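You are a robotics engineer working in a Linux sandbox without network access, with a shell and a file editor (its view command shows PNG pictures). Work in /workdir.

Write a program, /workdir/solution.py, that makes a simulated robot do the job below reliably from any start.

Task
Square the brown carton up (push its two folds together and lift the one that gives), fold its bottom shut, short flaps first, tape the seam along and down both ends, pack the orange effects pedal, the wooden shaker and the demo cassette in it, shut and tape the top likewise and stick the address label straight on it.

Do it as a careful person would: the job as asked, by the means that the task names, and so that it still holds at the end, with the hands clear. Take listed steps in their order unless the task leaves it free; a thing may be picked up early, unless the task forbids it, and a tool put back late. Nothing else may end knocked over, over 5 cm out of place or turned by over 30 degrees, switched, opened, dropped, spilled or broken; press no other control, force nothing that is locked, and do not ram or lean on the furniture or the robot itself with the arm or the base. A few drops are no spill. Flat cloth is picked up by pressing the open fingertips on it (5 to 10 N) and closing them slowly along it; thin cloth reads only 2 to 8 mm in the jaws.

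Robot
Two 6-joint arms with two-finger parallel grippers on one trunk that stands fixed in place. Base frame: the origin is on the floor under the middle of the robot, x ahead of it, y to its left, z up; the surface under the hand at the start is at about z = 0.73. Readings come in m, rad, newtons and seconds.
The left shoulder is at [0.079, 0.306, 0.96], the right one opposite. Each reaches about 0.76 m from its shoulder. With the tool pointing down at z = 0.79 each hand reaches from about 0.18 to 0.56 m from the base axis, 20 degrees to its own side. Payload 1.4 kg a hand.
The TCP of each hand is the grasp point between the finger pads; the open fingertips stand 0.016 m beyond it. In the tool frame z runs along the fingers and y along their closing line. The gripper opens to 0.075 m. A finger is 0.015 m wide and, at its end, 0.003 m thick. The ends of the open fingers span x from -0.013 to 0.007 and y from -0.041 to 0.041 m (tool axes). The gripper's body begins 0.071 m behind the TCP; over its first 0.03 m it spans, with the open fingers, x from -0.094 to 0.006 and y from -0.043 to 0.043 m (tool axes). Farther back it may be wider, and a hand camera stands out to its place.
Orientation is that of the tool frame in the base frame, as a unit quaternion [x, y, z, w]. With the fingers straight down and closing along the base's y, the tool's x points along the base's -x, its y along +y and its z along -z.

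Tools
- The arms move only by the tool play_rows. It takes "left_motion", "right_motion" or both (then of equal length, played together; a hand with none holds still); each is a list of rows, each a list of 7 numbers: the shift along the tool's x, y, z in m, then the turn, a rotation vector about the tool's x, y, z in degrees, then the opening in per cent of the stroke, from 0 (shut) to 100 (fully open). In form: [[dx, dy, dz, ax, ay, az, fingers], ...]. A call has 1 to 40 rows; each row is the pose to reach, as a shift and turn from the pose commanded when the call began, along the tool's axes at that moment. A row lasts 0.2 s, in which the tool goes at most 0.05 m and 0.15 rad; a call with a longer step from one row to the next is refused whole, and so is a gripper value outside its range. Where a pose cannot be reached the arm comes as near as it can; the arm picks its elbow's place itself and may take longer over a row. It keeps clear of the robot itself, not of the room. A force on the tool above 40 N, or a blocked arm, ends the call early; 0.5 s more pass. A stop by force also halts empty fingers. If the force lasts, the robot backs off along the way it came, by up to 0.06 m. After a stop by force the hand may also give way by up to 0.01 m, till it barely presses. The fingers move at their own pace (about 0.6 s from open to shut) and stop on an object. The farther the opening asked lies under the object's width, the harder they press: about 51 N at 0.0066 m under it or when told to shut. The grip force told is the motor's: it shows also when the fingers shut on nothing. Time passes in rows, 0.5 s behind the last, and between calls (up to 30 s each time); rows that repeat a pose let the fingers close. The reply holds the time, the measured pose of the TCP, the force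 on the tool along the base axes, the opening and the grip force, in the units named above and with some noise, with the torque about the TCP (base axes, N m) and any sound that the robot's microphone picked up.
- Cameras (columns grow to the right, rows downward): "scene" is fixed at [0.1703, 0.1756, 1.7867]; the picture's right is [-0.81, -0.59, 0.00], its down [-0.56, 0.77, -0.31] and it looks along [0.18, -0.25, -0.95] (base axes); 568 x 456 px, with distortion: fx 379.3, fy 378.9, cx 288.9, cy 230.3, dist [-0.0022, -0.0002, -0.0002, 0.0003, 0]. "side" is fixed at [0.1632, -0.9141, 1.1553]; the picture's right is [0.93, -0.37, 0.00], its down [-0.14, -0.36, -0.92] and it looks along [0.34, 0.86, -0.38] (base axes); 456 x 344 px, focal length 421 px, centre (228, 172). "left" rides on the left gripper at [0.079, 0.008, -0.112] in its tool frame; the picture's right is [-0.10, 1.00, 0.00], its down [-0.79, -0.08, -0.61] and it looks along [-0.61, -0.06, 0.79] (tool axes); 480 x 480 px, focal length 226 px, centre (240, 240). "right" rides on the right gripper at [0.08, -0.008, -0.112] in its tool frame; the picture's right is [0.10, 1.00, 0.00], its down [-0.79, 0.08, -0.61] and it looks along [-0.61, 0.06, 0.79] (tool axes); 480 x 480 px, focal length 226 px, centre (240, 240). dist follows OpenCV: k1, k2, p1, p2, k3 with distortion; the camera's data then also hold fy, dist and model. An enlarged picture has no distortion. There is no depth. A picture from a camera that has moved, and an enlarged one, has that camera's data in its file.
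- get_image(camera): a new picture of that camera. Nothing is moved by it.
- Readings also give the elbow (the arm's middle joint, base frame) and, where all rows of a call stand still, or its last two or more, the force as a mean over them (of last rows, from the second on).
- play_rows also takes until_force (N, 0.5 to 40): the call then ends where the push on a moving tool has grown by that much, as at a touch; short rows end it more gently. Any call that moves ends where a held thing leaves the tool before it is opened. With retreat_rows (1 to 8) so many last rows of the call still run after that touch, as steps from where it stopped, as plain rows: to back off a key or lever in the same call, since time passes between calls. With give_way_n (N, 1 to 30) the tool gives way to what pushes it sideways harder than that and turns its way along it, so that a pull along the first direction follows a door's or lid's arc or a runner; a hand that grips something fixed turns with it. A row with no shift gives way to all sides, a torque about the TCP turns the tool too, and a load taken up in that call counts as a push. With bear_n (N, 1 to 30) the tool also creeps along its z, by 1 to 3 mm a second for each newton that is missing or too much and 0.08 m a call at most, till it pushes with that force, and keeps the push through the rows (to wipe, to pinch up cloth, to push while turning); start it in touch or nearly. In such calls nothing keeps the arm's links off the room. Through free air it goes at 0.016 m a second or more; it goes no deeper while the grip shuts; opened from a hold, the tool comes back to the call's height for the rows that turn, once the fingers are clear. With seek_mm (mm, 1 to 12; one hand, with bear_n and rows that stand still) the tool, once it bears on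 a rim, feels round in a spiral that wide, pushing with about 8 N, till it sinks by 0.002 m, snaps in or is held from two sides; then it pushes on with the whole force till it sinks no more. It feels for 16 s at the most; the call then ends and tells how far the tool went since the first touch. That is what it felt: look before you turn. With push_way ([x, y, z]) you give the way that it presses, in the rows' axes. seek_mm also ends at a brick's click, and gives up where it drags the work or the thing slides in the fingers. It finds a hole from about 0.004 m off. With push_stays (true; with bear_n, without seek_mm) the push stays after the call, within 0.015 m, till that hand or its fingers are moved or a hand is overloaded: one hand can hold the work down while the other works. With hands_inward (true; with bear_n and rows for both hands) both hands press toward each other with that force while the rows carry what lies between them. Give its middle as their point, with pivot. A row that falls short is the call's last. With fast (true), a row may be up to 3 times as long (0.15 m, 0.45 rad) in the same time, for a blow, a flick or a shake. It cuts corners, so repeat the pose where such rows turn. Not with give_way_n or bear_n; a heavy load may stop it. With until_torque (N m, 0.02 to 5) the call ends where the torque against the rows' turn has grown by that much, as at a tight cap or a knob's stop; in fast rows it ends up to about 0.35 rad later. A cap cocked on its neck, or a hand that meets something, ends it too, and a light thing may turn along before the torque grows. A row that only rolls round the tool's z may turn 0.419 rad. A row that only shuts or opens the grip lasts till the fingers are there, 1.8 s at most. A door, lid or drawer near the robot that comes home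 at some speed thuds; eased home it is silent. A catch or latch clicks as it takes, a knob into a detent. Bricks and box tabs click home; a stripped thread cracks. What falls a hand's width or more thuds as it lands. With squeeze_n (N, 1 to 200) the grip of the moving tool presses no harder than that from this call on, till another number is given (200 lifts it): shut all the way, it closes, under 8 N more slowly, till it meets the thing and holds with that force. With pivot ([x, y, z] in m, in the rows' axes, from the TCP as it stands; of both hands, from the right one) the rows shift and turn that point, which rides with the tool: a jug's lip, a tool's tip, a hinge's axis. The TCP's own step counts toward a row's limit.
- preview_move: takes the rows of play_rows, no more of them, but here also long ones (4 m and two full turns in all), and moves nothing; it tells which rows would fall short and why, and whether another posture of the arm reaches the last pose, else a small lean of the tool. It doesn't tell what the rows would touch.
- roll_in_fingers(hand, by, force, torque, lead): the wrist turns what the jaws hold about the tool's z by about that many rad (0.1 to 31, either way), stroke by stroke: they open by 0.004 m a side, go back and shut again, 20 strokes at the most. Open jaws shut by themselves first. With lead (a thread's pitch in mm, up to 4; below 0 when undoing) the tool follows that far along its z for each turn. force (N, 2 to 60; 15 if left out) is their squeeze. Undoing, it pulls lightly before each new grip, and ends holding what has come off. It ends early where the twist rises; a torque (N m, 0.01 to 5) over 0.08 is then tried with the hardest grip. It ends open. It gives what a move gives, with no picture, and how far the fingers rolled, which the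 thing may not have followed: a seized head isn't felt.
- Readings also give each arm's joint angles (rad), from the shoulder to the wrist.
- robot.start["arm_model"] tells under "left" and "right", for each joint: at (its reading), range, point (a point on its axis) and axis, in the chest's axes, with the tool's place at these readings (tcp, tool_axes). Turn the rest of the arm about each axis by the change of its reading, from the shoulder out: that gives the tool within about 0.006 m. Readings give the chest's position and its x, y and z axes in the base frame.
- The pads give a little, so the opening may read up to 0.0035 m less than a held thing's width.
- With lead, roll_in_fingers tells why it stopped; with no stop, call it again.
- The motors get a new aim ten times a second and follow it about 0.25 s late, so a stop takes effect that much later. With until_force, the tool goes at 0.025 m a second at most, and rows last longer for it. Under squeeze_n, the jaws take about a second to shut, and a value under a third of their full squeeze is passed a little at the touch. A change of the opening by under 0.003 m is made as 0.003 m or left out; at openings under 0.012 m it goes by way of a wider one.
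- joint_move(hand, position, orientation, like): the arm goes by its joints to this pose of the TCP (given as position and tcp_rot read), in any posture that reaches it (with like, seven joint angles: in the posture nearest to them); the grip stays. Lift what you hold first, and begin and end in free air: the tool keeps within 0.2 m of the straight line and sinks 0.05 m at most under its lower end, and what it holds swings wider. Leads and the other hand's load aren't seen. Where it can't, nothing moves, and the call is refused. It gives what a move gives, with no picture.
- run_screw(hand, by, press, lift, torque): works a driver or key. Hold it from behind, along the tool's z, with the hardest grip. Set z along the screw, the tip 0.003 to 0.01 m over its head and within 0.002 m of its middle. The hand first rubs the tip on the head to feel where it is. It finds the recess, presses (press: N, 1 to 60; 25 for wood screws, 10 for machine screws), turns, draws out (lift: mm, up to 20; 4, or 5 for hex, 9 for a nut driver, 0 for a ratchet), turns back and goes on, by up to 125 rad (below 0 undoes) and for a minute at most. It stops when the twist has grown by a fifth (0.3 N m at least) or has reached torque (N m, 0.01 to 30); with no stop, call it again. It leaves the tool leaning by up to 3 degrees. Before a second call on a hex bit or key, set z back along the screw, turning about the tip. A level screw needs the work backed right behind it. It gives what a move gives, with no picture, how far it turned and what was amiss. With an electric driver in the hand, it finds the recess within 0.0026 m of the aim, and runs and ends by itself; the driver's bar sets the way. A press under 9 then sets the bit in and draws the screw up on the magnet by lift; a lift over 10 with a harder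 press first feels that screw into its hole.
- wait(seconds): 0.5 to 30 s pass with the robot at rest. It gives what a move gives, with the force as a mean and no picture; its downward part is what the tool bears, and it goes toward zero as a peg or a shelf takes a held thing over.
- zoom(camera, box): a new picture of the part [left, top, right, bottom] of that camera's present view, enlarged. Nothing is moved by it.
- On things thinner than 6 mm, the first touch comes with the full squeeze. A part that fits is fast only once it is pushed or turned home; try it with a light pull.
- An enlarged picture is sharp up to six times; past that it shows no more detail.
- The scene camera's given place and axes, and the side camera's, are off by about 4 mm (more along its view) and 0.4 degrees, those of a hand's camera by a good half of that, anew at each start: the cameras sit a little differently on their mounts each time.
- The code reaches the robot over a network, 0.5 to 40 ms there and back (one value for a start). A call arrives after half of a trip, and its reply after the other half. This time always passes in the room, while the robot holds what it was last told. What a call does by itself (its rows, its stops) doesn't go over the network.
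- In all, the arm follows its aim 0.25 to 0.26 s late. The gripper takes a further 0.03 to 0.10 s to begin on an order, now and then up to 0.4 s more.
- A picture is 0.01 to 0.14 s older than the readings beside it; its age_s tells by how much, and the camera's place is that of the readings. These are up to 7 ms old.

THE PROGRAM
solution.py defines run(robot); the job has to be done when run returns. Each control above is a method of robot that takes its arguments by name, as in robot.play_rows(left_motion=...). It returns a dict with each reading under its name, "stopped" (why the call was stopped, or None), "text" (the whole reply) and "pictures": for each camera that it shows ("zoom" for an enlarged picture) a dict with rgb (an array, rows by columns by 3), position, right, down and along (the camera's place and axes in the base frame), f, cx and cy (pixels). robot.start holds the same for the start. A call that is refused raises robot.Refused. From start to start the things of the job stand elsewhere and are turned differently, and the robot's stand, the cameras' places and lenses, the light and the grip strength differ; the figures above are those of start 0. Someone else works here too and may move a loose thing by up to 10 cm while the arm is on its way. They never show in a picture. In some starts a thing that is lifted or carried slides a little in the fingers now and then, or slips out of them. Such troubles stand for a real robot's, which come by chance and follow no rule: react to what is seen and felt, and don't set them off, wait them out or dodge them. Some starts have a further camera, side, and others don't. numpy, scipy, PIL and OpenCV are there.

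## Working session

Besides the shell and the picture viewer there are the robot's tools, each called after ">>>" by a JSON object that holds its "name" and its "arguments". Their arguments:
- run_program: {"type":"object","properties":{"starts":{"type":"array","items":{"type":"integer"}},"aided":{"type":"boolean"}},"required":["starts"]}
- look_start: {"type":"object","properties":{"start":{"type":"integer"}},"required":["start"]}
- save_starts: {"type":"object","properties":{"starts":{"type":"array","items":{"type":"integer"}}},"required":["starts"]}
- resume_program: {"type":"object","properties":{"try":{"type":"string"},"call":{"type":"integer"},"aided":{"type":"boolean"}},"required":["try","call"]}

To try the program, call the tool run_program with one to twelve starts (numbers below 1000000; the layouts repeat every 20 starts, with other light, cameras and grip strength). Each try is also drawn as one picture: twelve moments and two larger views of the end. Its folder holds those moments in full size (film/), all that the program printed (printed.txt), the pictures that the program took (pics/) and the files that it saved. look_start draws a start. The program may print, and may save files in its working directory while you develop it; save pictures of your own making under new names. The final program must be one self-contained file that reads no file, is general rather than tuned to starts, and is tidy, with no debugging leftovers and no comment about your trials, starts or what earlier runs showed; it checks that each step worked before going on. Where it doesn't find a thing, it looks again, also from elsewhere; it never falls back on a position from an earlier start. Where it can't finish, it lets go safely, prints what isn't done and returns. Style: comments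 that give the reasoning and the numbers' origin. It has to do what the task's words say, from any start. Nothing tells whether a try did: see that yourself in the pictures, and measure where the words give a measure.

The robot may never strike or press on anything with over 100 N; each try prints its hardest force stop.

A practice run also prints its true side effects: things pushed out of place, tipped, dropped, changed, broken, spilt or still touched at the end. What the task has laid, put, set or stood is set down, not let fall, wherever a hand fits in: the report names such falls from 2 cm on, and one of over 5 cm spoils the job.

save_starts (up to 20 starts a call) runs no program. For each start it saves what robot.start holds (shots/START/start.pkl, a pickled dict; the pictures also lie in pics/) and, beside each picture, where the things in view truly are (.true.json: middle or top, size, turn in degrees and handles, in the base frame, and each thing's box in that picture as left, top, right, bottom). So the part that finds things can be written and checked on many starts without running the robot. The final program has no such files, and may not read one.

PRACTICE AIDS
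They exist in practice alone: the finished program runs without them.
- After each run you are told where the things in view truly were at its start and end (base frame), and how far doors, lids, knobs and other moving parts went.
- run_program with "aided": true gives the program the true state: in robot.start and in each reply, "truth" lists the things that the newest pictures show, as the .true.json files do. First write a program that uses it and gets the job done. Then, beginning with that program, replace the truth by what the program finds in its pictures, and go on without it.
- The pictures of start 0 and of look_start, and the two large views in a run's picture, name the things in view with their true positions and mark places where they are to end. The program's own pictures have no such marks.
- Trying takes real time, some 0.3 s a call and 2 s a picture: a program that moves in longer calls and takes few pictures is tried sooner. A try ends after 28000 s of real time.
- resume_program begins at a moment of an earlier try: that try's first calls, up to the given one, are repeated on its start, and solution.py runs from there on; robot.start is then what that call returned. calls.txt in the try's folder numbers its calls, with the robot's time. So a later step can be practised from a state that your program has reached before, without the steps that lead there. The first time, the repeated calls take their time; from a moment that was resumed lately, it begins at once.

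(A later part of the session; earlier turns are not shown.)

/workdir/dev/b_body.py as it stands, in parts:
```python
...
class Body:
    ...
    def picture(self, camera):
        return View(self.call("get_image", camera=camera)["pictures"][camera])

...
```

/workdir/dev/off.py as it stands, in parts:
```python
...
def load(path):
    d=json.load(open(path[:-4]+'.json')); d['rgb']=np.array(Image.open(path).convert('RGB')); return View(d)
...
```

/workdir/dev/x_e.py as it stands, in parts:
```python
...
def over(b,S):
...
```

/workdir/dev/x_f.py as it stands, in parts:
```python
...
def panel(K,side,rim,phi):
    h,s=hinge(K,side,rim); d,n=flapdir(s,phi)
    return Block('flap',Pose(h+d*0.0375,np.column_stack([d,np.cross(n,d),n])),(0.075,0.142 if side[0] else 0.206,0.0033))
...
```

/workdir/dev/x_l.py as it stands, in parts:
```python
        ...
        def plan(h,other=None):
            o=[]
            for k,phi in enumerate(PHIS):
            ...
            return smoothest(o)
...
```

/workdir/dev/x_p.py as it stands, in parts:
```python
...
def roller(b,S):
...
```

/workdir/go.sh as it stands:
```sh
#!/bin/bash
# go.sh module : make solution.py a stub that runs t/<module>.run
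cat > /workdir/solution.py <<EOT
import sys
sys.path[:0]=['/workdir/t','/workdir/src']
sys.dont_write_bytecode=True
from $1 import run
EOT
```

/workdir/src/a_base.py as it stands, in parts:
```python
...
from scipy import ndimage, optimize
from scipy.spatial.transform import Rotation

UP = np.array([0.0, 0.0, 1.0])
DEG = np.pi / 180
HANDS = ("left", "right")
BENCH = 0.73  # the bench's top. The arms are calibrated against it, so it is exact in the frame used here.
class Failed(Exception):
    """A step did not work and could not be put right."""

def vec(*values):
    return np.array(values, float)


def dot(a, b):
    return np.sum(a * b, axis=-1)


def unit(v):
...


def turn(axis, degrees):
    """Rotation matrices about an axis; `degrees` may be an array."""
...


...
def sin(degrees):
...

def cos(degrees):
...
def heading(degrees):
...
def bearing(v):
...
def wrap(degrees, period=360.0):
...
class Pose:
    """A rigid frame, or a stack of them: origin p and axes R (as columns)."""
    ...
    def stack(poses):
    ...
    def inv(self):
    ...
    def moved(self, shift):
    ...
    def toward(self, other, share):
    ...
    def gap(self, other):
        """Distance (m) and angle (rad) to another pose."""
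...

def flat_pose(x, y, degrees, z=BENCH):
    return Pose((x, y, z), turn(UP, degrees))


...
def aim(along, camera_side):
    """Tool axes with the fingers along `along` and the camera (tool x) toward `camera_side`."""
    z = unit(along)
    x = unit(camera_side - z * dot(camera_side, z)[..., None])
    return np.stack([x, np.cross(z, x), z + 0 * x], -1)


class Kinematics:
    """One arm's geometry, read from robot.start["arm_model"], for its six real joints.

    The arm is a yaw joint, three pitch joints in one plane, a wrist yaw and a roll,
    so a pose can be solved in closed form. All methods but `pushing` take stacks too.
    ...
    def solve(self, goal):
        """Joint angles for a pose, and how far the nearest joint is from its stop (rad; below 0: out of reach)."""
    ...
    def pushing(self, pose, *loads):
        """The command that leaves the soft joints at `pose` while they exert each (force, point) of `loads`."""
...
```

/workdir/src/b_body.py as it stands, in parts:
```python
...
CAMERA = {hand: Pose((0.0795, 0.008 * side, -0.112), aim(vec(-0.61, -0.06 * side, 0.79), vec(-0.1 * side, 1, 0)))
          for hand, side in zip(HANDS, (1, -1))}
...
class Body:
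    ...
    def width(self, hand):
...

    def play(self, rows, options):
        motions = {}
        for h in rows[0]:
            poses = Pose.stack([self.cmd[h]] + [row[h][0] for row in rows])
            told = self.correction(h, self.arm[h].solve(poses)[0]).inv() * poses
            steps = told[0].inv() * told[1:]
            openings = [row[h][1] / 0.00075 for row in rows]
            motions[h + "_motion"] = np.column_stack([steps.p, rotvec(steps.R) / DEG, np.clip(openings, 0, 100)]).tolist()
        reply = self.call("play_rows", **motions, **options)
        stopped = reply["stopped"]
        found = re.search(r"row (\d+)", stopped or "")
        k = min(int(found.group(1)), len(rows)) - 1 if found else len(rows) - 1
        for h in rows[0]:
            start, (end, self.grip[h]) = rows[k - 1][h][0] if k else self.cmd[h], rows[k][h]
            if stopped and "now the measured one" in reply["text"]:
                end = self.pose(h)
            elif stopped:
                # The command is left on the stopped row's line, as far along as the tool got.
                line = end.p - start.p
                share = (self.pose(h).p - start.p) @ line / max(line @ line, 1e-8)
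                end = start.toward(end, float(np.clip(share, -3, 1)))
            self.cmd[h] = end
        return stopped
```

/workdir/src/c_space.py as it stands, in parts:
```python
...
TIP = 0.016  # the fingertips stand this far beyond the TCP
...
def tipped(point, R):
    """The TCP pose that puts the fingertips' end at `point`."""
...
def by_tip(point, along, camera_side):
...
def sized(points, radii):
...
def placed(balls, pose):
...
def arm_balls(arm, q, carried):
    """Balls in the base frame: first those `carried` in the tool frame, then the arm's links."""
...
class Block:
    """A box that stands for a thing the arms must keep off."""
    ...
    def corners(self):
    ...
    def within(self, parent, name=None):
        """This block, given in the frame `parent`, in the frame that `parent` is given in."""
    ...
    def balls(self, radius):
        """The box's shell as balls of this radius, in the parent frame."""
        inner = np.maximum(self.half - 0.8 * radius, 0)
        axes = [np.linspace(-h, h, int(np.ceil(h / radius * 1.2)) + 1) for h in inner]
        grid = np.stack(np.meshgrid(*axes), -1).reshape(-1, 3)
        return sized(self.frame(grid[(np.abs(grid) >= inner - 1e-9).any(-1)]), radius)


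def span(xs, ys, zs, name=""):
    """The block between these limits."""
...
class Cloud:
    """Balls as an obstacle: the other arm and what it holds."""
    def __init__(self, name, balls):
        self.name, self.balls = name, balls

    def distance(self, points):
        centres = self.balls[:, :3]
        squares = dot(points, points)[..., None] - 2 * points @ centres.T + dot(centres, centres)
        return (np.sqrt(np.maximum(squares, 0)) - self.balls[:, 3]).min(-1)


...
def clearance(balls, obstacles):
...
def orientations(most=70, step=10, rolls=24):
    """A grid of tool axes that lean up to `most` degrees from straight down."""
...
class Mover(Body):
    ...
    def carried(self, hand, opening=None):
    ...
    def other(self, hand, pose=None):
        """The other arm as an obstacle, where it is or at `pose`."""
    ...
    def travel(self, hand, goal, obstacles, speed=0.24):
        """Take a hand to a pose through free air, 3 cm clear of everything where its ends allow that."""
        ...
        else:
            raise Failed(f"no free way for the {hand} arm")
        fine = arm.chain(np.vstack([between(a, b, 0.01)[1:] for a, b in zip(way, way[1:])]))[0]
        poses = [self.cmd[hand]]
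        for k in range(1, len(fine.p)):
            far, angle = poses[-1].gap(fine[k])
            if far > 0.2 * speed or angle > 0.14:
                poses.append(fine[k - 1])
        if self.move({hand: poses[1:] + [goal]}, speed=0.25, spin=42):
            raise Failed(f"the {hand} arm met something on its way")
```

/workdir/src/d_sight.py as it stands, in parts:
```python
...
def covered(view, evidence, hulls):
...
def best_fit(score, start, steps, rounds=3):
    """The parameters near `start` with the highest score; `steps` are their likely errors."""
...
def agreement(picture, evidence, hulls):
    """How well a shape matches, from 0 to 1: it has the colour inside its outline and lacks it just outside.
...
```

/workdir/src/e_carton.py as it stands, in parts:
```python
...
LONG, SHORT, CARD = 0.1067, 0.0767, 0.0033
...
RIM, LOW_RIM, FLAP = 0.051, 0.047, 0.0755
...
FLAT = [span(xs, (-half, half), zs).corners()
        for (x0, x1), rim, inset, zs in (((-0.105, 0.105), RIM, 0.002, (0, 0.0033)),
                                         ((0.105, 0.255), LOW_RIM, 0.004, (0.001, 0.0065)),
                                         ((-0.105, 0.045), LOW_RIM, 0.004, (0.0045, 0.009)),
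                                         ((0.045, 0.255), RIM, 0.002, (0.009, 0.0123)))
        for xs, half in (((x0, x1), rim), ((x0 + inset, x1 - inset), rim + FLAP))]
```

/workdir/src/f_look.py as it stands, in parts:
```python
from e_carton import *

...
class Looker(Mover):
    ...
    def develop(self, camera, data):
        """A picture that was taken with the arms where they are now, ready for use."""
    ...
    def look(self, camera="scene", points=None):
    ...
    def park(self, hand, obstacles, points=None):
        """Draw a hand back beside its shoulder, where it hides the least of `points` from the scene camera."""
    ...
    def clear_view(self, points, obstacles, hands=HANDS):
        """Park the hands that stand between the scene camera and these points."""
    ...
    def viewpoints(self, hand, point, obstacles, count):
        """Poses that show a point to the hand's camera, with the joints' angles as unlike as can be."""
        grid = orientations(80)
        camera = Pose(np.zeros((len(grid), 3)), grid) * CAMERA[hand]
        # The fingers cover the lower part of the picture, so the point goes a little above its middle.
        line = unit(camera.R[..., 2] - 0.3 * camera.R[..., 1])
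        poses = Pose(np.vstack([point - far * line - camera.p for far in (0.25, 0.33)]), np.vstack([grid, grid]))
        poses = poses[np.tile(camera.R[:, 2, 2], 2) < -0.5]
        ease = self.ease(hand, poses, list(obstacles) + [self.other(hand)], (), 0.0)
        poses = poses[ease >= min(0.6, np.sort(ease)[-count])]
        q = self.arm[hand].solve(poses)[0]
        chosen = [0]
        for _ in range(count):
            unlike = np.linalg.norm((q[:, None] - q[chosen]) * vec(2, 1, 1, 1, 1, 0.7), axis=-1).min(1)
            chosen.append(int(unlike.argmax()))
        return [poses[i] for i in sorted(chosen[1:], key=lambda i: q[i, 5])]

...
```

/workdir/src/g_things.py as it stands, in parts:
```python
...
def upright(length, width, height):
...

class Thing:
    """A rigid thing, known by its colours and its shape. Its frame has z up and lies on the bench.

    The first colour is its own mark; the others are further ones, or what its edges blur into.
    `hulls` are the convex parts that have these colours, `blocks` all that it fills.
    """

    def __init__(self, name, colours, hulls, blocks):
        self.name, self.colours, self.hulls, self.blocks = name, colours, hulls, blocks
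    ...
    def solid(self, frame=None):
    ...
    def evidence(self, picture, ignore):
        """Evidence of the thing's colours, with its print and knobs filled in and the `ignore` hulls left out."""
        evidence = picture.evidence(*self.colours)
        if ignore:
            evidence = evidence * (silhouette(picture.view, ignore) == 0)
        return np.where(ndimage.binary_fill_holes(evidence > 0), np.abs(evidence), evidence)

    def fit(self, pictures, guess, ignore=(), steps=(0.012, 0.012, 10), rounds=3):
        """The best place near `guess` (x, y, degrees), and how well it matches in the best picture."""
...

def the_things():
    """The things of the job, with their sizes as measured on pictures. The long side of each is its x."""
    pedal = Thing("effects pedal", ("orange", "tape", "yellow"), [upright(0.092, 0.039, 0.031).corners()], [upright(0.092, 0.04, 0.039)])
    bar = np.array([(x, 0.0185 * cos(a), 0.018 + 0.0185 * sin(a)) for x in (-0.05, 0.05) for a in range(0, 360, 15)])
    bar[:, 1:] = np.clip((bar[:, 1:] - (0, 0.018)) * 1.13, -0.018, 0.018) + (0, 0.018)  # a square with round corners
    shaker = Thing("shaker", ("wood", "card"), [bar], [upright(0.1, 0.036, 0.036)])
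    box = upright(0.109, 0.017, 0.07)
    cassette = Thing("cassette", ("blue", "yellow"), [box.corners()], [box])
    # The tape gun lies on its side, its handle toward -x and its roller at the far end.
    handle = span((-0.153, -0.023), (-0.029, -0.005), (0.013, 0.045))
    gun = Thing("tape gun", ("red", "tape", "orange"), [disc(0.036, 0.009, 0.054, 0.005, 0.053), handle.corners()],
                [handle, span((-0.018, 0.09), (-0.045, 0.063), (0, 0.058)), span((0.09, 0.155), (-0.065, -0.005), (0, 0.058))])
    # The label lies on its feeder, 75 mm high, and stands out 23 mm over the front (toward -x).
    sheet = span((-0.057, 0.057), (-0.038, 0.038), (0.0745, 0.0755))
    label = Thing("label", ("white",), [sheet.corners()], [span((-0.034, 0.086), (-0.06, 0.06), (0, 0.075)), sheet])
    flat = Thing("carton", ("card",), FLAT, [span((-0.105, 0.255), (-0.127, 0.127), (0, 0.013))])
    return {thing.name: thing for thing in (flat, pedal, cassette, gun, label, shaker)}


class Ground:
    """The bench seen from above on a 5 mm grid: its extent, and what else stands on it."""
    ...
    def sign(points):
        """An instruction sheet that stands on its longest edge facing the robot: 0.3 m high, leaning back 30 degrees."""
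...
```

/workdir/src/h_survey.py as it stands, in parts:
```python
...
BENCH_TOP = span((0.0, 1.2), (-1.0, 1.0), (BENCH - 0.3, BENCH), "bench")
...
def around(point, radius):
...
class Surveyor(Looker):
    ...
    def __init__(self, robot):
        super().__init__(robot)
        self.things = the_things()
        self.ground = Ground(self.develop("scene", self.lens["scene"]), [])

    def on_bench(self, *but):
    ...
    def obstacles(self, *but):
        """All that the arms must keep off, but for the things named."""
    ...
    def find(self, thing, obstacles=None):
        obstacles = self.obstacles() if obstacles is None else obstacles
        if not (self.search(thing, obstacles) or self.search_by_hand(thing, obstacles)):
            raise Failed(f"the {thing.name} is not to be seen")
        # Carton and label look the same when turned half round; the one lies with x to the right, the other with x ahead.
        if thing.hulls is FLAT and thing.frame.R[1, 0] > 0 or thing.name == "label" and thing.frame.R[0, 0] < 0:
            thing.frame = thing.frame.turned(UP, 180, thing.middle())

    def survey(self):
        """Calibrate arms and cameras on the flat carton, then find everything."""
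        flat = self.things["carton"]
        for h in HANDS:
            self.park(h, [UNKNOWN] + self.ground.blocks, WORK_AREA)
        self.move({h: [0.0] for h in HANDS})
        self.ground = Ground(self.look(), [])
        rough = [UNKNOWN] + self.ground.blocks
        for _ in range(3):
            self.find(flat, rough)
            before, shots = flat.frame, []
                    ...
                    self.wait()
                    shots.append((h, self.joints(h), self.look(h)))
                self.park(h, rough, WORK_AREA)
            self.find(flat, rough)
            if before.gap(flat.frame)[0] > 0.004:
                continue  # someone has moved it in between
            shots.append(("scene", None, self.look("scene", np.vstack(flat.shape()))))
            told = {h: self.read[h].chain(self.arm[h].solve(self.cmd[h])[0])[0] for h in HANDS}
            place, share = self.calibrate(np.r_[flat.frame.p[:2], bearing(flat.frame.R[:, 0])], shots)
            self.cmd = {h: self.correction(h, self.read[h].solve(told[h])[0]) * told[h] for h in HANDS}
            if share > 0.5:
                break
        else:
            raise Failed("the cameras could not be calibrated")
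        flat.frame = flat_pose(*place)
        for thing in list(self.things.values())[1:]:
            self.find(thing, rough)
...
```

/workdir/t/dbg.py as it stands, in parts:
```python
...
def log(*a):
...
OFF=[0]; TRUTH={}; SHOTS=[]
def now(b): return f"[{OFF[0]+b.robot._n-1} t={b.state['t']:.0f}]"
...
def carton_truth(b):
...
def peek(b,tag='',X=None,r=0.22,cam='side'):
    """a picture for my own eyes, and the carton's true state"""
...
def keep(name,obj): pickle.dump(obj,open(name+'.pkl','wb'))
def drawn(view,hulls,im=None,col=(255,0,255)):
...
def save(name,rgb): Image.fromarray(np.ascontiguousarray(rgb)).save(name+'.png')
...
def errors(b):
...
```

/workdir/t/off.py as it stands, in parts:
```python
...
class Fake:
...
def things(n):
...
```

```bash
cd /workdir; python3 - <<'E'
# the flat carton's shape moves in with the things; the carton class follows them
import os
os.rename('src/e_carton.py','src/e_sizes.py')
s=open('src/f_look.py').read().replace('from e_carton import','from e_sizes import'); open('src/f_look.py','w').write(s)
s=open('src/g_things.py').read()
s=s.replace('''        return np.where(ndimage.binary_fill_holes(evidence > 0), np.abs(evidence), evidence)
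''','''        inside = ndimage.binary_fill_holes(evidence > 0) & (picture.evidence("bench") <= 0)
        return np.where(inside, np.abs(evidence), evidence)
''')
a=s.index('def the_things():')
s=s[:a]+'''class Flap:
    """A flap of the standing carton: the middle of its hinge, its wall's outward normal, the hinge's direction."""

    def __init__(self, hinge, out):
        self.hinge, self.out, self.along = hinge, out, np.cross(UP, out)

    def direction(self, angle):
        """From the hinge to the free edge, with the flap folded inward by this angle."""
        return UP * cos(angle) - self.out * sin(angle)

    def normal(self, angle):
        return self.direction(angle - 90)

    def point(self, angle, radius, off=0.0):
        return self.hinge + radius * self.direction(angle) + off * self.normal(angle)


class Carton(Thing):
    """The carton: flat, lying on a long wall with its open end toward the robot, or standing with that end up.

    Its frame has x along the long walls, to the right. It lies under the lower wall's middle, or the standing
    carton's. The sides are 0 and 1 (short; left and right) and 2 and 3 (long; lower or near, and upper or far).
    """

    def __init__(self):
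        super().__init__("carton", ("card",), FLAT, [span((-0.105, 0.255), (-0.127, 0.127), (0, 0.013))])
        self.stance, self.shear = "flat", 2.0
        self.flaps, self.sealed = np.zeros(4), False  # the angles at the end being worked on; the other end's state

    def depth(self):
        """From the middle of the walls to the end that isn't being worked on."""
        return RIM + (CARD / 2 if self.sealed else FLAP)

    def panels(self, shear=None, flaps=None):
        """In the carton's frame: the four walls, the four flaps, and those of the other end."""
        shear, flaps = self.shear if shear is None else shear, self.flaps if flaps is None else flaps
        across, tube = heading(shear), Pose(self.depth() * UP)
        if self.stance != "standing":
            tube = Pose((SHORT * across[0], 0, SHORT * across[1] + CARD / 2), turn(vec(1, 0, 0), 90))
        sides = [(s * vec(LONG, 0, 0), s * across, SHORT, LOW_RIM, 0.071) for s in (-1, 1)]
        sides += [(s * SHORT * across, -s * vec(1, 0, 0), LONG, RIM, 0.103) for s in (-1, 1)]
        walls, ends = [], ([], [])
        for (middle, along, half, rim, flap_half), angle in zip(sides, flaps):
            out = np.cross(along, UP)
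            walls.append(Block("wall", tube * Pose(middle, np.column_stack([out, along, UP])), (CARD, 2 * half, 2 * rim)))
            for end, way, bend in zip(ends, (UP, -UP), (angle, 90.0 * self.sealed)):
                line = way * cos(bend) - out * sin(bend)
                frame = Pose(middle + rim * way + FLAP / 2 * line, np.column_stack([np.cross(along, line), along, line]))
                end.append(Block("flap", tube * frame, (CARD, 2 * flap_half, FLAP)))
        return walls + ends[0] + ends[1]

    def reshape(self, **state):
        self.__dict__.update(state)
        self.hulls = [panel.corners() for panel in self.panels()]
        points = np.vstack(self.hulls)
        self.blocks = [span(*np.column_stack([points.min(0), points.max(0)]))]

    def parts(self, which=range(8), **state):
        """Some of the panels, in the base frame."""
        panels = self.panels(**state)
        return [panels[k].within(self.frame) for k in which]

    def body(self):
        """The standing carton up to its rim."""
        return upright(2 * LONG + CARD, 2 * SHORT + CARD, self.depth() + RIM + CARD / 2).within(self.frame, "carton")

    def flap(self, side, frame=None):
        wall = self.panels()[side].within(frame or self.frame)
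        return Flap(wall.frame(0, 0, wall.half[2]), wall.frame.R[:, 0])

    def track(self, picture, ignore):
        """Fit place and shear to a picture, near where they were; returns how well that matches."""
        if self.stance == "flat":
            place, match = self.fit([picture], place_of(self.frame), ignore)
        else:
            evidence = self.evidence(picture, ignore)

            def shape(x):
                return [flat_pose(*x[:3])(panel.corners()) for panel in self.panels(x[3])]

            x = best_fit(lambda x: covered(picture.view, evidence, shape(x)), np.r_[place_of(self.frame), self.shear],
                         (0.02, 0.02, 8, 8 * (not self.sealed)), 4)
            place, match = x[:3], agreement(picture, evidence, shape(x))
            if match > 0.7:
                self.reshape(shear=x[3])
        if match > 0.7:
            self.frame = flat_pose(*place)
        return match


'''+s[a:]
s=s.replace('''    flat = Thing("carton", ("card",), FLAT, [span((-0.105, 0.255), (-0.127, 0.127), (0, 0.013))])
    return {thing.name: thing for thing in (flat, pedal''','''    return {thing.name: thing for thing in (Carton(), pedal''')
s=s.replace('''class Thing:''','''def place_of(frame):
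    return np.r_[frame.p[:2], bearing(frame.R[:, 0])]


class Thing:''',1)
open('src/g_things.py','w').write(s)
s=open('src/h_survey.py').read()
s=s.replace("np.r_[flat.frame.p[:2], bearing(flat.frame.R[:, 0])]","place_of(flat.frame)")
s=s.replace("if thing.hulls is FLAT and thing.frame.R[1, 0] > 0","if thing is self.carton and thing.frame.R[1, 0] > 0")
s=s.replace('''        self.things = the_things()
''','''        self.things = the_things()
        self.carton = self.things["carton"]
''').replace('flat = self.things["carton"]','flat = self.carton')
s=s.replace('''    def survey(self):''','''    def track(self):
        """Look where the carton has got to."""
        carton = self.carton
        points = np.vstack([around(corner, 0.04) for corner in carton.solid()[0].corners()])
        self.clear_view(np.vstack([np.vstack(carton.shape())[::3], carton.middle()]), self.obstacles())
        others = [hull for other in self.on_bench(carton) for hull in other.shape()]
        if carton.track(self.look("scene", points), others) < 0.7:
            self.find(carton)
            carton.track(self.look("scene", np.vstack(carton.shape())), others)

    def survey(self):''')
open('src/h_survey.py','w').write(s)
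s=open('src/a_base.py').read()
s=s.replace('''def vec(*values):''','''class Slipped(Failed):
    """What a hand held has left it."""


def vec(*values):''')
s=s.replace('''    return np.stack([x, np.cross(z, x), z + 0 * x], -1)
''','''    return np.stack([x, np.cross(z, x), z + 0 * x], -1)


def grid(*axes):
    """Every combination of these values, as one array for each."""
    return [values.ravel() for values in np.meshgrid(*map(np.atleast_1d, axes), indexing="ij")]
''')
s=s.replace('''def flat_pose(x, y, degrees, z=BENCH):
    return Pose((x, y, z), turn(UP, degrees))''','''def flat_pose(x, y, degrees):
    return Pose(xyz(x, y, BENCH), turn(UP, degrees))''')
s=s.replace('''def dot(a, b):''','''def xyz(x, y, z):
    """Points from coordinates, each a number or an array."""
    return np.stack(np.broadcast_arrays(x, y, z), -1).astype(float)


def dot(a, b):''')
open('src/a_base.py','w').write(s)
s=open('src/c_space.py').read()
s=s.replace('''        grid = np.stack(np.meshgrid(*axes), -1).reshape(-1, 3)
        return sized(self.frame(grid[(np.abs(grid) >= inner - 1e-9).any(-1)]), radius)''','''        points = xyz(*grid(*axes))
        return sized(self.frame(points[(np.abs(points) >= inner - 1e-9).any(-1)]), radius)''')
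s=s.replace('''        if self.move({hand: poses[1:] + [goal]}, speed=0.25, spin=42):
            raise Failed(f"the {hand} arm met something on its way")''','''        self.glide({hand: poses[1:] + [goal]}, speed=0.25, spin=42)''')
open('src/c_space.py','w').write(s)
s=open('src/b_body.py').read()
s=s.replace('''    def play(self, rows''','''    def glide(self, paths, **options):
        """A move that nothing should stop."""
        stopped = self.move(paths, **options)
        if stopped:
            raise (Slipped if "held thing" in stopped else Failed)(f"a move was stopped: {stopped}")

    def play(self, rows''')
open('src/b_body.py','w').write(s)
s=open('src/f_look.py').read()
s=s.replace('''        grid = orientations(80)
        camera = Pose(np.zeros((len(grid), 3)), grid) * CAMERA[hand]''','''        axes = orientations(80)
        camera = Pose(np.zeros((len(axes), 3)), axes) * CAMERA[hand]''').replace("np.vstack([grid, grid])","np.vstack([axes, axes])")
open('src/f_look.py','w').write(s)
E
cat > src/j_handle.py <<'E'
from h_survey import *

LOOSE = ("effects pedal", "shaker", "cassette", "tape gun")
GUN_WEIGHT, GUN_MIDDLE = 4.3, vec(0.025, 0, 0.029)  # N, as the arm feels it; where that acts in the gun's frame


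def gun_grasp(flipped, lean=15.0):
    """On the handle near the roll, deep enough for the pads to bear the gun's moment; flipped: camera to the roller."""
    along = xyz(sin(lean), 0, -cos(lean))
    return Pose(vec(-0.055, -0.017, 0.029) + 0.006 * along, aim(along, vec(1 if flipped else -1, 0, 0)))


def grasps(thing):
    """Ways to take a thing from above, across its width: the tool in the thing's frame, and how much each is liked.

    A lean along the thing leaves the pads flat on it. A lean across it (the last array) tips the thing.
    """
    if thing.name == "tape gun":
        lean = vec(0, 15, 30)
        return gun_grasp(False, lean), -np.abs(lean - 15) / 100, 0 * lean
    height = thing.hulls[0][:, 2].max()
    lean, across, side = grid(np.arange(-45, 46, 15), np.arange(-40, 41, 10), (-1, 1))
    along = xyz(sin(lean), 0, -cos(lean))
    tool = tipped(vec(0, 0, max(height - 0.028, 0.006)), aim(along, xyz(side, 0, 0)))
    return tool, -np.abs(lean) / 300 - np.abs(across) / 40, across


def tipping(thing, degrees):
    """A thing's frame, tipped about one of its long lower edges."""
    edge = xyz(0, -np.sign(degrees) * thing.blocks[0].half[1], 0)
    return Pose(edge, turn(vec(1, 0, 0), degrees)) * Pose(-edge)


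class Handler(Surveyor):
    """Touching, taking and putting down."""

    def __init__(self, robot):
        super().__init__(robot)
        self.held = {}  # hand: (thing, the tool in the thing's frame)
        self.zone = []  # the room that the work on the carton will need

    def pressing(self, hand, pose, force):
        """The command for fingertips that are at `pose` and exert `force`."""
        return self.arm[hand].pushing(pose, (force, pose(0, 0, TIP)))

    def tip(self, hand):
        return self.pose(hand)(0, 0, TIP)

    def settle(self, hand, pose, command=None):
        """Go to a pose in free air, and take out the 2 to 4 mm that the joints' friction leaves."""
        self.glide({hand: command or pose}, speed=0.08, hold=1)
        for _ in range(2):
            miss = pose.p - self.pose(hand).p
            if np.linalg.norm(miss) < 0.0015:
                break
            self.glide({hand: self.cmd[hand].moved(np.clip(miss, -0.008, 0.008))}, hold=1)

    def land(self, hand, pose):
        """Set the fingertips down on what should lie at `pose`; returns how much higher it does."""
        for depth in (0.012, 0.02, 0.028):  # the arm gives about 2 mm to a newton
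            self.move({hand: pose.moved(-depth * UP)}, speed=0.06)
            if self.force(hand)[2] > 3:
                break
        return (self.tip(hand) - pose(0, 0, TIP))[2]

    def fixed(self):
        return self.obstacles(self.carton, *(self.things[name] for name in LOOSE))[1:]

    def rate(self, stations, far):
        """The ease of each of several plans; a station is (hand, its pose in each plan, opening, what it works on)."""
        return np.min([np.minimum(self.ease(hand, poses, far, [BENCH_TOP] + near, opening), 1.0)
                       for hand, poses, opening, near in stations], 0)

    def arrange(self, stations, liking, swept=None):
        """Choose one of the plans for some work on the carton, and put aside the loose things that are in its way.

        `swept` holds, for each plan, the balls that the carton goes through.
        """
        def scores(far):
            ease = self.rate(stations, far)
            return ease if swept is None else np.minimum(ease, clearance(swept, far + self.trunk) / 0.03)

        loose = [thing for thing in self.on_bench() if thing.name in LOOSE]
        alone = scores(self.fixed())
        each = [scores(thing.solid()) for thing in loose]
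        blocking = np.array([ease < np.minimum(0.3, alone) for ease in each]).reshape(len(loose), len(alone))
        ease = np.min([alone] + [np.where(blocks, 1, own) for blocks, own in zip(blocking, each)], 0)
        k = int((np.minimum(4 * ease, 0.8 + 0.8 * ease) + liking - 0.8 * blocking.sum(0)).argmax())
        log("arrange", k, round(ease[k], 2), [t.name for t, b in zip(loose, blocking[:, k]) if b])  #D
        if ease[k] < 0:
            raise Failed("there is no room for the hands")
        balls = [arm_balls(self.arm[h], self.arm[h].solve(poses[k])[0], self.carried(h, w)) for h, poses, w, _ in stations]
        way = Cloud("work", np.vstack(balls + ([] if swept is None else [swept[k]])))
        for thing, blocks in zip(loose, blocking[:, k]):
            if blocks:
                self.put_aside(thing, [way] + self.zone)
        return k

    def ways_to_take(self, hand, thing, choices=None):
        """(score, tool in the thing's frame, tool in the base frame) of the grasps that this hand has room for."""
        tools, liking, across = choices or grasps(thing)
        poses = thing.frame * tipping(thing, across) * tools
        opening = self.opening_for(thing)
        ease = self.rate([(hand, pose, opening, []) for pose in (poses, poses * Pose(-0.06 * UP))], self.obstacles(thing)[1:])
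        scores = np.minimum(3 * ease, 0.8 + ease) + liking
        return [(scores[k], tools[k], poses[k]) for k in np.argsort(-scores) if ease[k] > 0.08]

    @staticmethod
    def opening_for(thing):
        return min(2 * thing.blocks[0].half[1] + 0.03, 0.075)

    def confirm(self, hand, thing):
        """See with a hand's camera whether a thing still lies where it did; if not, it is looked for anew."""
        others = [hull for other in self.on_bench(thing) for hull in other.shape()]
        place, match = thing.fit([self.look(hand)], place_of(thing.frame), others, (0.008, 0.008, 5))
        far, angle = thing.frame.gap(flat_pose(*place))
        log("confirm", thing.name, round(match, 2), np.round((place - place_of(thing.frame)) * (1000, 1000, 1), 1))  #D
        if match > 0.55 and far < 0.008 and angle < 6 * DEG:
            return True
        before = thing.frame
        self.find(thing)
        return False

    def take(self, hand, thing, tool, pose):
        """Grasp a thing at `pose` and lift it a little. False if it has been moved or wasn't caught."""
        above = pose * Pose(-0.06 * UP)
        self.move({hand: [self.opening_for(thing)]})
        self.travel(hand, above, self.obstacles())
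        self.settle(hand, above)
        if not self.confirm(hand, thing):
            return False
        self.move({hand: self.cmd[hand] * Pose(0.06 * UP)}, speed=0.08, hold=1)
        self.move({hand: [0.0]}, hold=4, squeeze_n=200)
        self.held[hand] = (thing, tool)
        self.load[hand] = placed(np.vstack([block.balls(min(block.half.min(), 0.016)) for block in thing.blocks]), tool.inv())
        self.last_seen, thing.frame = thing.frame, None
        self.move({hand: self.bearing_load(hand, pose.moved(0.03 * UP))}, speed=0.06, hold=1)
        self.check_hold(hand)
        return True

    def bearing_load(self, hand, pose, *loads):
        """The command for a hand that holds something; only the gun is heavy enough to bend the arm."""
        thing, tool = self.held[hand]
        weight = GUN_WEIGHT if thing.name == "tape gun" else 0.5
        return self.arm[hand].pushing(pose, (weight * UP, (pose * tool.inv())(GUN_MIDDLE)), *loads)

    def check_hold(self, hand):
        if self.width(hand) < 0.01:
            raise Slipped(f"the {self.held[hand][0].name} is not in the hand")

    def let_go(self, hand, frame):
        thing, _ = self.held.pop(hand)
        thing.frame, self.load[hand] = frame, np.zeros((0, 4))

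    def put(self, hand, frame):
        """Set what a hand holds down on the bench."""
        thing, tool = self.held[hand]
        pose = frame * tool
        self.travel(hand, self.bearing_load(hand, pose.moved(0.035 * UP)), self.obstacles(), speed=0.15)
        self.check_hold(hand)
        self.settle(hand, pose.moved(0.012 * UP), self.bearing_load(hand, pose.moved(0.012 * UP)))
        self.move({hand: pose.moved(-0.004 * UP)}, speed=0.04, hold=1)
        self.move({hand: [self.opening_for(thing)]}, hold=3)
        self.let_go(hand, frame)
        self.glide({hand: pose * Pose(-0.06 * UP)}, speed=0.1)

    def free_places(self, thing, keep_off):
        """Frames, on a 2 cm grid, where a thing lies well on the bench and has room around it."""
        frames = flat_pose(*grid(np.arange(0.2, 0.7, 0.02), np.arange(-0.66, 0.32, 0.02), np.arange(-180, 180, 15)))
        middle = frames(thing.blocks[-1 if len(thing.blocks) == 1 else 1].frame.p)
        frames = frames[(self.ground.depth(middle) > 0.06) & (frames.R[:, 0, 0] > -0.01)]
        balls = placed(np.vstack([block.balls(0.025) for block in thing.blocks]), frames)
        return frames[(clearance(balls, self.obstacles(thing)[1:] + self.trunk) > 0.012) & (clearance(balls, keep_off) > 0.01)]

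    def shift(self, thing, frames, liking, hands=HANDS):
        """Move a thing to one of these frames, as one hand can do best; again if it slips or is moved."""
        for _ in range(4):
            plans, far = [], self.obstacles(thing)[1:]
            for hand in hands:
                for score, tool, pose in self.ways_to_take(hand, thing)[:6]:
                    reach = np.flatnonzero(self.arm[hand].solve(frames * tool)[1] > 0.1)
                    reach = reach[np.argsort(-liking[reach])[:150]]
                    if len(reach):
                        poses = frames[reach] * tool
                        ease = self.rate([(hand, p, self.opening_for(thing), []) for p in (poses, poses.moved(0.04 * UP))], far)
                        total = np.minimum(3 * ease, 1.2) + liking[reach]
                        plans.append((score + total.max(), hand, tool, pose, frames[reach[total.argmax()]]))
            if not plans:
                raise Failed(f"the {thing.name} can't be moved")
            score, hand, tool, pose, frame = max(plans, key=lambda plan: plan[0])
            log("shift", thing.name, hand, round(score, 2), place_of(thing.frame), place_of(frame))  #D
            try:
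                if not self.take(hand, thing, tool, pose):
                    continue
                self.put(hand, frame)
            except Slipped:
                self.lost(hand)
                continue
            return self.find(thing)
        raise Failed(f"the {thing.name} could not be moved")

    def lost(self, hand):
        """After a slip: free the hand and find the thing again."""
        thing, tool = self.held[hand]
        below = place_of(self.pose(hand) * tool.inv())
        self.let_go(hand, flat_pose(*below))
        self.glide({hand: [0.075, self.pose(hand).moved(0.04 * UP)]}, speed=0.1)
        self.find(thing)

    def put_aside(self, thing, keep_off):
        frames = self.free_places(thing, keep_off)
        self.shift(thing, frames, self.liking_for(thing, frames))

    def liking_for(self, thing, frames):
        """Places nearby are liked, and for the gun those from which it can be taken for taping."""
        liking = -3 * np.linalg.norm(frames.p - thing.frame.p, axis=1)
        if thing.name == "tape gun":
            liking += 10 * np.minimum(self.arm["right"].solve(frames * gun_grasp(True))[1], 0.2)
        return liking
E
cat > src/k_open.py <<'E'
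from j_handle import *

OVERFOLD = 140  # a crease keeps 0.58 of the angle it is bent to, so from here the walls spring back to about 80 degrees


class Opener(Handler):
    """Squares the carton up and stands it on end."""

    def square(self):
        carton = self.carton
        for squeeze in (16, 16, 20, 24):
            self.track()
            if self.spread(squeeze):
                return
        raise Failed("the carton does not open")

    def spread(self, squeeze):
        """Push the two folds together, lift the right one and swing it over. False if the carton stays flat."""
        carton = self.carton
        # A plan: where along the folds; each hand's lean outward and forward; how far the tube is slid before it is
        # swung over, so that its left wall has room to swing out and its mouth lies clear of the robot.
        at, lean, left, right, slide, ahead = grid((-0.085, -0.04, 0.0, 0.04), (1.0, 0.75), (0.0, 0.35, 0.7), (0.3, 0.6, 0.9),
                                                   (0.0, 0.04, 0.08), (-0.04, 0.0, 0.04, 0.08))
        home, away = carton.frame, carton.frame * Pose(xyz(slide, ahead, 0), np.tile(np.eye(3), (len(at), 1, 1)))

        def pusher(frame, out=0.0, up=0.0, k=slice(None)):
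            return frame * by_tip(xyz(-0.108 - out, at[k], up), xyz(lean[k], left[k], -1), vec(0, -1, 0))

        def lifter(frame, angle, out=0.0, up=0.0, k=slice(None)):
            upright_by = 0.3 * min(angle / 60, 1)
            return frame * by_tip(xyz(0.105 + out + 0.15 * cos(angle), at[k], up + 0.15 * sin(angle)),
                                  xyz(upright_by - lean[k], right[k], -1), vec(0, -1, 0))

        lying = copy.copy(carton)
        lying.stance = "lying"
        tube = np.vstack([panel.balls(0.012) for shear in (100, OVERFOLD) for panel in lying.panels(shear)[::4]]
                         + [panel.balls(0.012) for panel in lying.panels(80)[1::4]])
        mouth = away(0, -RIM - FLAP, 0)[:, 0]
        k = self.arrange([("left", pusher(home, 0.014, 0.003), 0, []), ("left", pusher(away, 0, 0.01), 0, []),
                          ("right", lifter(home, 0, 0.02, 0.004), 0.006, []), ("right", lifter(away, 90), 0.006, []),
                          ("right", lifter(away, OVERFOLD), 0.006, [])],
                         -2 * np.abs(at + 0.04) - (1 - lean) - 0.3 * (np.abs(left - 0.35) + np.abs(right - 0.6))
                         - 1.5 * np.hypot(slide, ahead) + 15 * np.minimum(mouth - 0.22, 0)
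                         + 15 * np.minimum(self.ground.depth(away.p) - 0.09, 0), placed(tube, away))
        log("spread", at[k], lean[k], left[k], right[k], slide[k], ahead[k])  #D
        away, u = away[k], home.R[:, 0]
        # The right fingers stand 6 mm apart: the lower is a skid, the upper seats in the groove between the layers.
        self.move({"left": [0.0], "right": [0.006]})
        self.travel("left", pusher(home, 0.014, 0.04, k), self.obstacles())
        self.travel("right", lifter(home, 0, 0.02, 0.04, k), self.obstacles())
        if not self.confirm("right", carton):
            return False
        self.settle("left", pusher(home, 0.014, 0.015, k))
        self.settle("right", lifter(home, 0, 0.02, 0.015, k))
        low = 0.003 + self.land("left", pusher(home, 0.014, 0.003, k))
        skid = 0.004 + self.land("right", lifter(home, 0, 0.02, 0.004, k))

        def push(force, angle, up, down=0.0, frame=home, rise=0.0):
            way = u * cos(0.42 * angle) + UP * sin(0.42 * angle)  # from the one fingertip to the other
            hold_down = 0.0 if rise else 2 + 0.1 * force
            self.move({"left": self.pressing("left", pusher(frame, 0, low + rise, k), force * u - hold_down * UP),
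                       "right": self.pressing("right", lifter(frame, angle, 0.003 * (angle == 0), up + rise, k),
                                              -force * way - down * UP)}, speed=0.04, spin=15, hold=2)
            log(now(self), "push", force, angle, np.round(home.inv()(self.tip("left")), 3), np.round(home.inv()(self.tip("right")), 3))  #D
            return np.linalg.norm(self.tip("left") - self.tip("right"))

        push(5, 0, skid, 2)
        flat = push(10, 0, skid, 1)
        push(squeeze - 3, 0, skid + 0.008, -0.5)
        for angle, share in ((8, 1), (15, 1), (25, 0.8), (40, 0.6)):
            apart = push(share * squeeze, angle, skid - 0.003)
        peek(self, "40") #D
        if flat - apart < 0.01:  # open to 40 degrees, the folds are 21 mm nearer; else it has only been tilted
            push(5, 20, skid)
            push(0, 0, skid + 0.005)
            self.glide({"left": pusher(home, 0.03, 0.05, k), "right": lifter(home, 0, 0.03, 0.05, k)})
            return False
        for angle, force in ((60, 6), (80, 4.5), (90, 4)):
            push(force, angle, skid - 0.003)
        if slide[k] or ahead[k]:
            for frame in (home, away):
                push(4.5, 90, skid - 0.003, 0, frame, 0.008)
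            push(4, 95, skid - 0.003, 0, away)

        def swing(angle, down, sideways=0.0):
            pose = self.pressing("right", lifter(away, angle, 0, skid - 0.003, k), -sideways * u - down * UP)
            self.move({"right": pose}, speed=0.04, hold=2)

        # Pressed down at its top edge, the tube stays put without the left hand.
        swing(102, 7, 1)
        carton.frame = away
        carton.reshape(stance="lying", shear=OVERFOLD)
        self.glide({"left": [pusher(away, 0.017, 0.02, k), pusher(away, 0.06, 0.1, k)]})
        self.park("left", self.obstacles(carton), carton.solid()[0].corners())
        for angle in (115, 128, OVERFOLD):
            swing(angle, 5, 0.5)
        peek(self, "over") #D
        for angle, down in ((120, 1), (105, 0), (90, 0)):
            swing(angle, down)
        self.move({"right": self.cmd["right"].moved(0.05 * u + 0.05 * UP)}, speed=0.05)
        carton.reshape(shear=80)
        self.track()
        return True

    def stand_up(self, goal):
        """Pinch the upper flap of the lying carton and lift, so that it swings up; set it down at `goal`."""
        carton = self.carton
        length, height, bite = carton.depth() + RIM + FLAP, 2 * SHORT * sin(carton.shear) + CARD / 2, 0.024
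        start = carton.frame * Pose((2 * SHORT * cos(carton.shear), -RIM - FLAP, 0))
        end = goal * Pose((SHORT * cos(carton.shear), height / 2, 0))
        # A plan: the hand, which side its camera is on, its lean along the flap, its place along the flap's edge.
        plans = []
        for hand in HANDS:
            side, sway, along, last = grid((-1, 1), (-20, 0, 20), (-0.03, 0.0, 0.03), (0, 8, 16))
            axes = turn(vec(0, 1, 0), sway) @ aim(-UP, xyz(side, 0, 0))

            def pinch(tilt, share, lean, back=0.0, k=slice(None), along=along, axes=axes):
                """With the carton tilted up by `tilt`, `share` of the way to the goal, the tool leaning forward."""
                lean = lean + 0 * along[k]
                frame = start.toward(end, share) * Pose(xyz(along[k], 0, length * sin(tilt) + height * cos(tilt)),
                                                        turn(vec(1, 0, 0), lean))
                return frame * tipped((back - bite) * UP, axes[k])

            # The flap's edge stays between the pads, and the lower edge of the carton slides after it on the bench.
            stages = [(10, 0.05, 45), (20, 0.1, 45), (32, 0.22, 45), (45, 0.35, 45), (60, 0.5, 30), (75, 0.8, 15 + last / 3),
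                      (90 - last, 1, last)]
            poses = [pinch(0, 0, 45, 0.05), pinch(0, 0, 45)] + [pinch(*stage) for stage in stages] + [pinch(*stages[-1], 0.04)]
            ease = self.rate([(hand, pose, 0.04, []) for pose in poses], self.obstacles(carton)[1:])
            score = np.minimum(4 * ease, 0.8 + 0.8 * ease) - np.abs(sway) / 100 - 5 * np.abs(along) - last / 60
            k = int(score.argmax())
            plans.append((score[k], hand, [pose[k] for pose in poses]))
            log("stand", hand, round(ease[k], 2), side[k], sway[k], along[k], last[k])  #D
        _, hand, poses = max(plans, key=lambda plan: plan[0])
        # Coming at 45 degrees, the upper finger takes the flap's face while the lower one passes under its edge.
        raised = bite / 2 * unit(start.R[:, 1] + UP)
        self.move({hand: [bite + 0.016]})
        self.travel(hand, poses[0].moved(raised), self.obstacles())
        self.settle(hand, poses[1].moved(raised))
        self.move({hand: [0.0]}, hold=6, squeeze_n=10)
        peek(self, f"pinched {self.width(hand)}") #D
        self.move({hand: poses[2:6]}, speed=0.08, spin=25)
        self.move({hand: poses[6:-1]}, speed=0.08, spin=25, squeeze_n=200, hold=1)
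        log("width", self.width(hand)) #D
        self.move({hand: [0.035]}, hold=3)
        self.move({hand: poses[-1]}, speed=0.06)
        carton.frame = goal
        carton.reshape(stance="standing")
        self.track()
E
cat > t/r2.py <<'E'
from dbg import *
from k_open import *
import g_things
_tr=Carton.track
def tr(self,picture,ignore):
    m=_tr(self,picture,ignore); b=B[0]
    log(now(b),'track',round(m,2),np.round(place_of(self.frame),3),round(self.shear),np.round(self.flaps),'| true',carton_truth(b),terr(b))
    k=f'trk{b.robot._n+OFF[0]:03d}'; keep(k,(picture.view,b.tints['scene'],picture.hidden,ignore,copy.copy(self),b.state.get('truth'))); save(k,drawn(picture.view,self.shape()))
    return m
def terr(b):
    t=[t for t in b.state.get('truth') or [] if t['name']=='brown carton']
    if not t or b.carton.stance=='flat': return ''
    d=min((b.carton.parts([k])[0].frame.p-t[0]['centre'] for k in (2,3)),key=np.linalg.norm)
    return f"err {np.round(d*1000)} {wrap(bearing(b.carton.frame.R[:,0])-t[0]['yaw'],180):.1f}"
Carton.track=tr
B=[None]
class Dev(Opener):
    def __init__(s,r): super().__init__(r); B[0]=s
def survey(b): b.survey(); errors(b)
def stand(b):
    x=min(0.44,b.carton.frame.p[0]+0.03); b.stand_up(flat_pose(x,-0.2,-80))
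def run(robot): stages(robot,Dev,[('survey',survey),('square',Opener.square),('stand',stand)])
E
./go.sh r2; cat > t/offp.py <<'E'
from off import *
import builtins
builtins.log=print; builtins.peek=lambda *a,**k:None; builtins.now=lambda b:''
GUNS={9:(424,-571,10),4:(442,-421,16),6:(432,-489,20),12:(267,-332,-45),13:(397,-500,0),0:(512,-526,8),18:(489,-389,4),1:(484,-447,18),2:(452,-431,15),3:(475,-490,15),5:(535,-460,5),7:(445,-535,0),8:(455,-470,10),10:(640,-510,0),11:(420,-530,20),14:(425,-545,8),15:(440,-440,15),16:(440,-640,10),17:(435,-490,10),19:(435,-420,12)}
def world(n,cls):
    b=cls(Fake(n)); T=things(n); from g_things import Ground
    for k,(v,o) in {'effects pedal':('orange effects pedal',90),'shaker':('wooden shaker',90),'cassette':('demo cassette',0),'label':('address label',90)}.items():
        if v in T: b.things[k].frame=flat_pose(*T[v]['centre'][:2],wrap(T[v]['yaw']+o,180))
    t=T.get('brown carton')
    if t: b.carton.frame=flat_pose(*t['centre'][:2],t['yaw'])
    else: t=T['brown carton inside']; b.carton.frame=flat_pose(*t['top'][:2],t['yaw'])*Pose((0,0.045,0))
    g=GUNS[n]; b.things['tape gun'].frame=flat_pose(g[0]/1000,g[1]/1000,g[2])
    b.ground=Ground(b.develop('scene',b.lens['scene']),[k.corners() for t in b.on_bench() for k in t.solid()])
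    b.ground.blocks=[k for k in b.ground.blocks if k.name=='sign' or k.frame.p[1]>0.15]
    return b
E
cat > t/p1.py <<'E'
from offp import *
from k_open import *
class Stop(Exception): pass
class D(Opener):
    def move(s,*a,**k): raise Stop
    def take(s,*a): raise Stop
for n in map(int,sys.argv[1:]):
    b=world(n,D); t0=time.time(); print('--',n,end=' ')
    try: b.spread(16)
    except Stop: pass
    except Failed as e: print(e)
print(time.time()-t0)
E
cd t; python3 p1.py $(seq 0 19) 2>&1 | tr '\n' ' ' | sed 's/-- /\n/g' | cut -c1-200
```

```text
(no output)
```

```bash
cd /workdir/t; python3 p1.py 0 2>&1 | tail -5; echo "rc $?"; free -m | head -2
```

```text
rc 0
               total        used        free      shared  buff/cache   available
Mem:            3984         219        3867          13          42        3764
```

```bash
cd /workdir; python3 - <<'E'
s=open('src/c_space.py').read()
s=s.replace('''        centres = self.balls[:, :3]
        squares = dot(points, points)[..., None] - 2 * points @ centres.T + dot(centres, centres)
        return (np.sqrt(np.maximum(squares, 0)) - self.balls[:, 3]).min(-1)
''','''        return np.min([tree.query(points)[0] - radius for tree, radius in self.trees], 0)
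''').replace('''        self.name, self.balls = name, balls
''','''        radii = np.ceil(balls[:, 3] / 0.004 - 0.25) * 0.004  # a few sizes, each with its search tree
        self.name, self.trees = name, [(KDTree(balls[radii == radius, :3]), radius) for radius in np.unique(radii)]
''')
open('src/c_space.py','w').write(s)
s=open('src/a_base.py').read().replace("from scipy.spatial.transform","from scipy.spatial import KDTree\nfrom scipy.spatial.transform"); open('src/a_base.py','w').write(s)
s=open('src/j_handle.py').read()
s=s.replace('''        return frames[(clearance(balls, self.obstacles(thing)[1:] + self.trunk) > 0.012) & (clearance(balls, keep_off) > 0.01)]
''','''        free = clearance(balls, self.obstacles(thing)[1:] + self.trunk) > 0.012
        return frames[free][clearance(balls[free], keep_off) > 0.01]
''').replace("np.arange(-180, 180, 15)))","np.arange(-90, 91, 15)))").replace("frames[(self.ground.depth(middle) > 0.06) & (frames.R[:, 0, 0] > -0.01)]","frames[self.ground.depth(middle) > 0.06]")
open('src/j_handle.py','w').write(s)
E
cd t; python3 -u p1.py $(seq 0 19) 2>&1 | tr '\n' ' ' | sed 's/-- /\n/g' | cut -c1-200
```

```text
0 arrange 177 0.89 ['tape gun'] shift tape gun right 4.67 [ 0.512 -0.526  8.   ] [ 0.54 -0.58 30.  ] 
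1 arrange 71 0.32 [] spread -0.085 1.0 0.35 0.9 0.08 0.08 
2 arrange 378 0.45 ['tape gun'] shift tape gun right 4.85 [ 0.452 -0.431 15.   ] [ 0.5  -0.44 45.  ] 
3 arrange 57 0.73 ['tape gun'] shift tape gun right 4.79 [ 0.475 -0.49  15.   ] [ 0.48 -0.56 45.  ] 
4 arrange 417 0.84 [] spread -0.04 0.75 0.7 0.6 0.08 0.0 
5 arrange 381 0.8 [] spread -0.04 0.75 0.35 0.6 0.08 0.0 
6 arrange 193 -0.33 [] there is no room for the hands 
7 arrange 597 0.95 ['tape gun'] shift tape gun right 4.06 [ 0.445 -0.535  0.   ] [ 0.56 -0.56 30.  ] 
8 arrange 273 0.66 ['effects pedal'] shift effects pedal left 2.75 [  0.306   0.097 -24.   ] [  0.3    0.18 -15.  ] 
9 arrange 285 0.52 [] spread -0.04 1.0 0.35 0.9 0.08 0.0 
10 arrange 57 0.8 [] spread -0.085 1.0 0.35 0.6 0.08 0.0 
11 arrange 406 0.22 ['cassette'] shift cassette right 2.86 [  0.503  -0.174 -85.   ] [ 0.54 -0.2  90.  ] 
12 arrange 152 -0.11 [] there is no room for the hands 
13 arrange 358 0.17 [] spread -0.04 0.75 0.0 0.9 0.08 0.04 
14 arrange 381 0.39 ['effects pedal'] shift effects pedal left 2.86 [ 0.265 -0.007 25.   ] [  0.26   0.04 -15.  ] 
15 arrange 70 0.73 ['shaker'] shift shaker left 2.73 [  0.32    0.118 -38.   ] [  0.36   0.18 -30.  ] 
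16 arrange 603 -0.1 ['tape gun'] there is no room for the hands 
17 arrange 166 0.78 ['effects pedal'] shift effects pedal right 2.8 [ 0.347  0.056 -4.   ] [ 0.36  0.06 75.  ] 
18 arrange 93 1.0 ['effects pedal', 'tape gun'] shift effects pedal left 2.51 [0.393 0.119 6.   ] [  0.42   0.1  -75.  ] 
19 arrange 165 0.42 ['effects pedal'] shift effects pedal left 2.47 [0.338 0.073 3.   ] [ 0.28  0.12 45.  ] 2.034649610519409 
```

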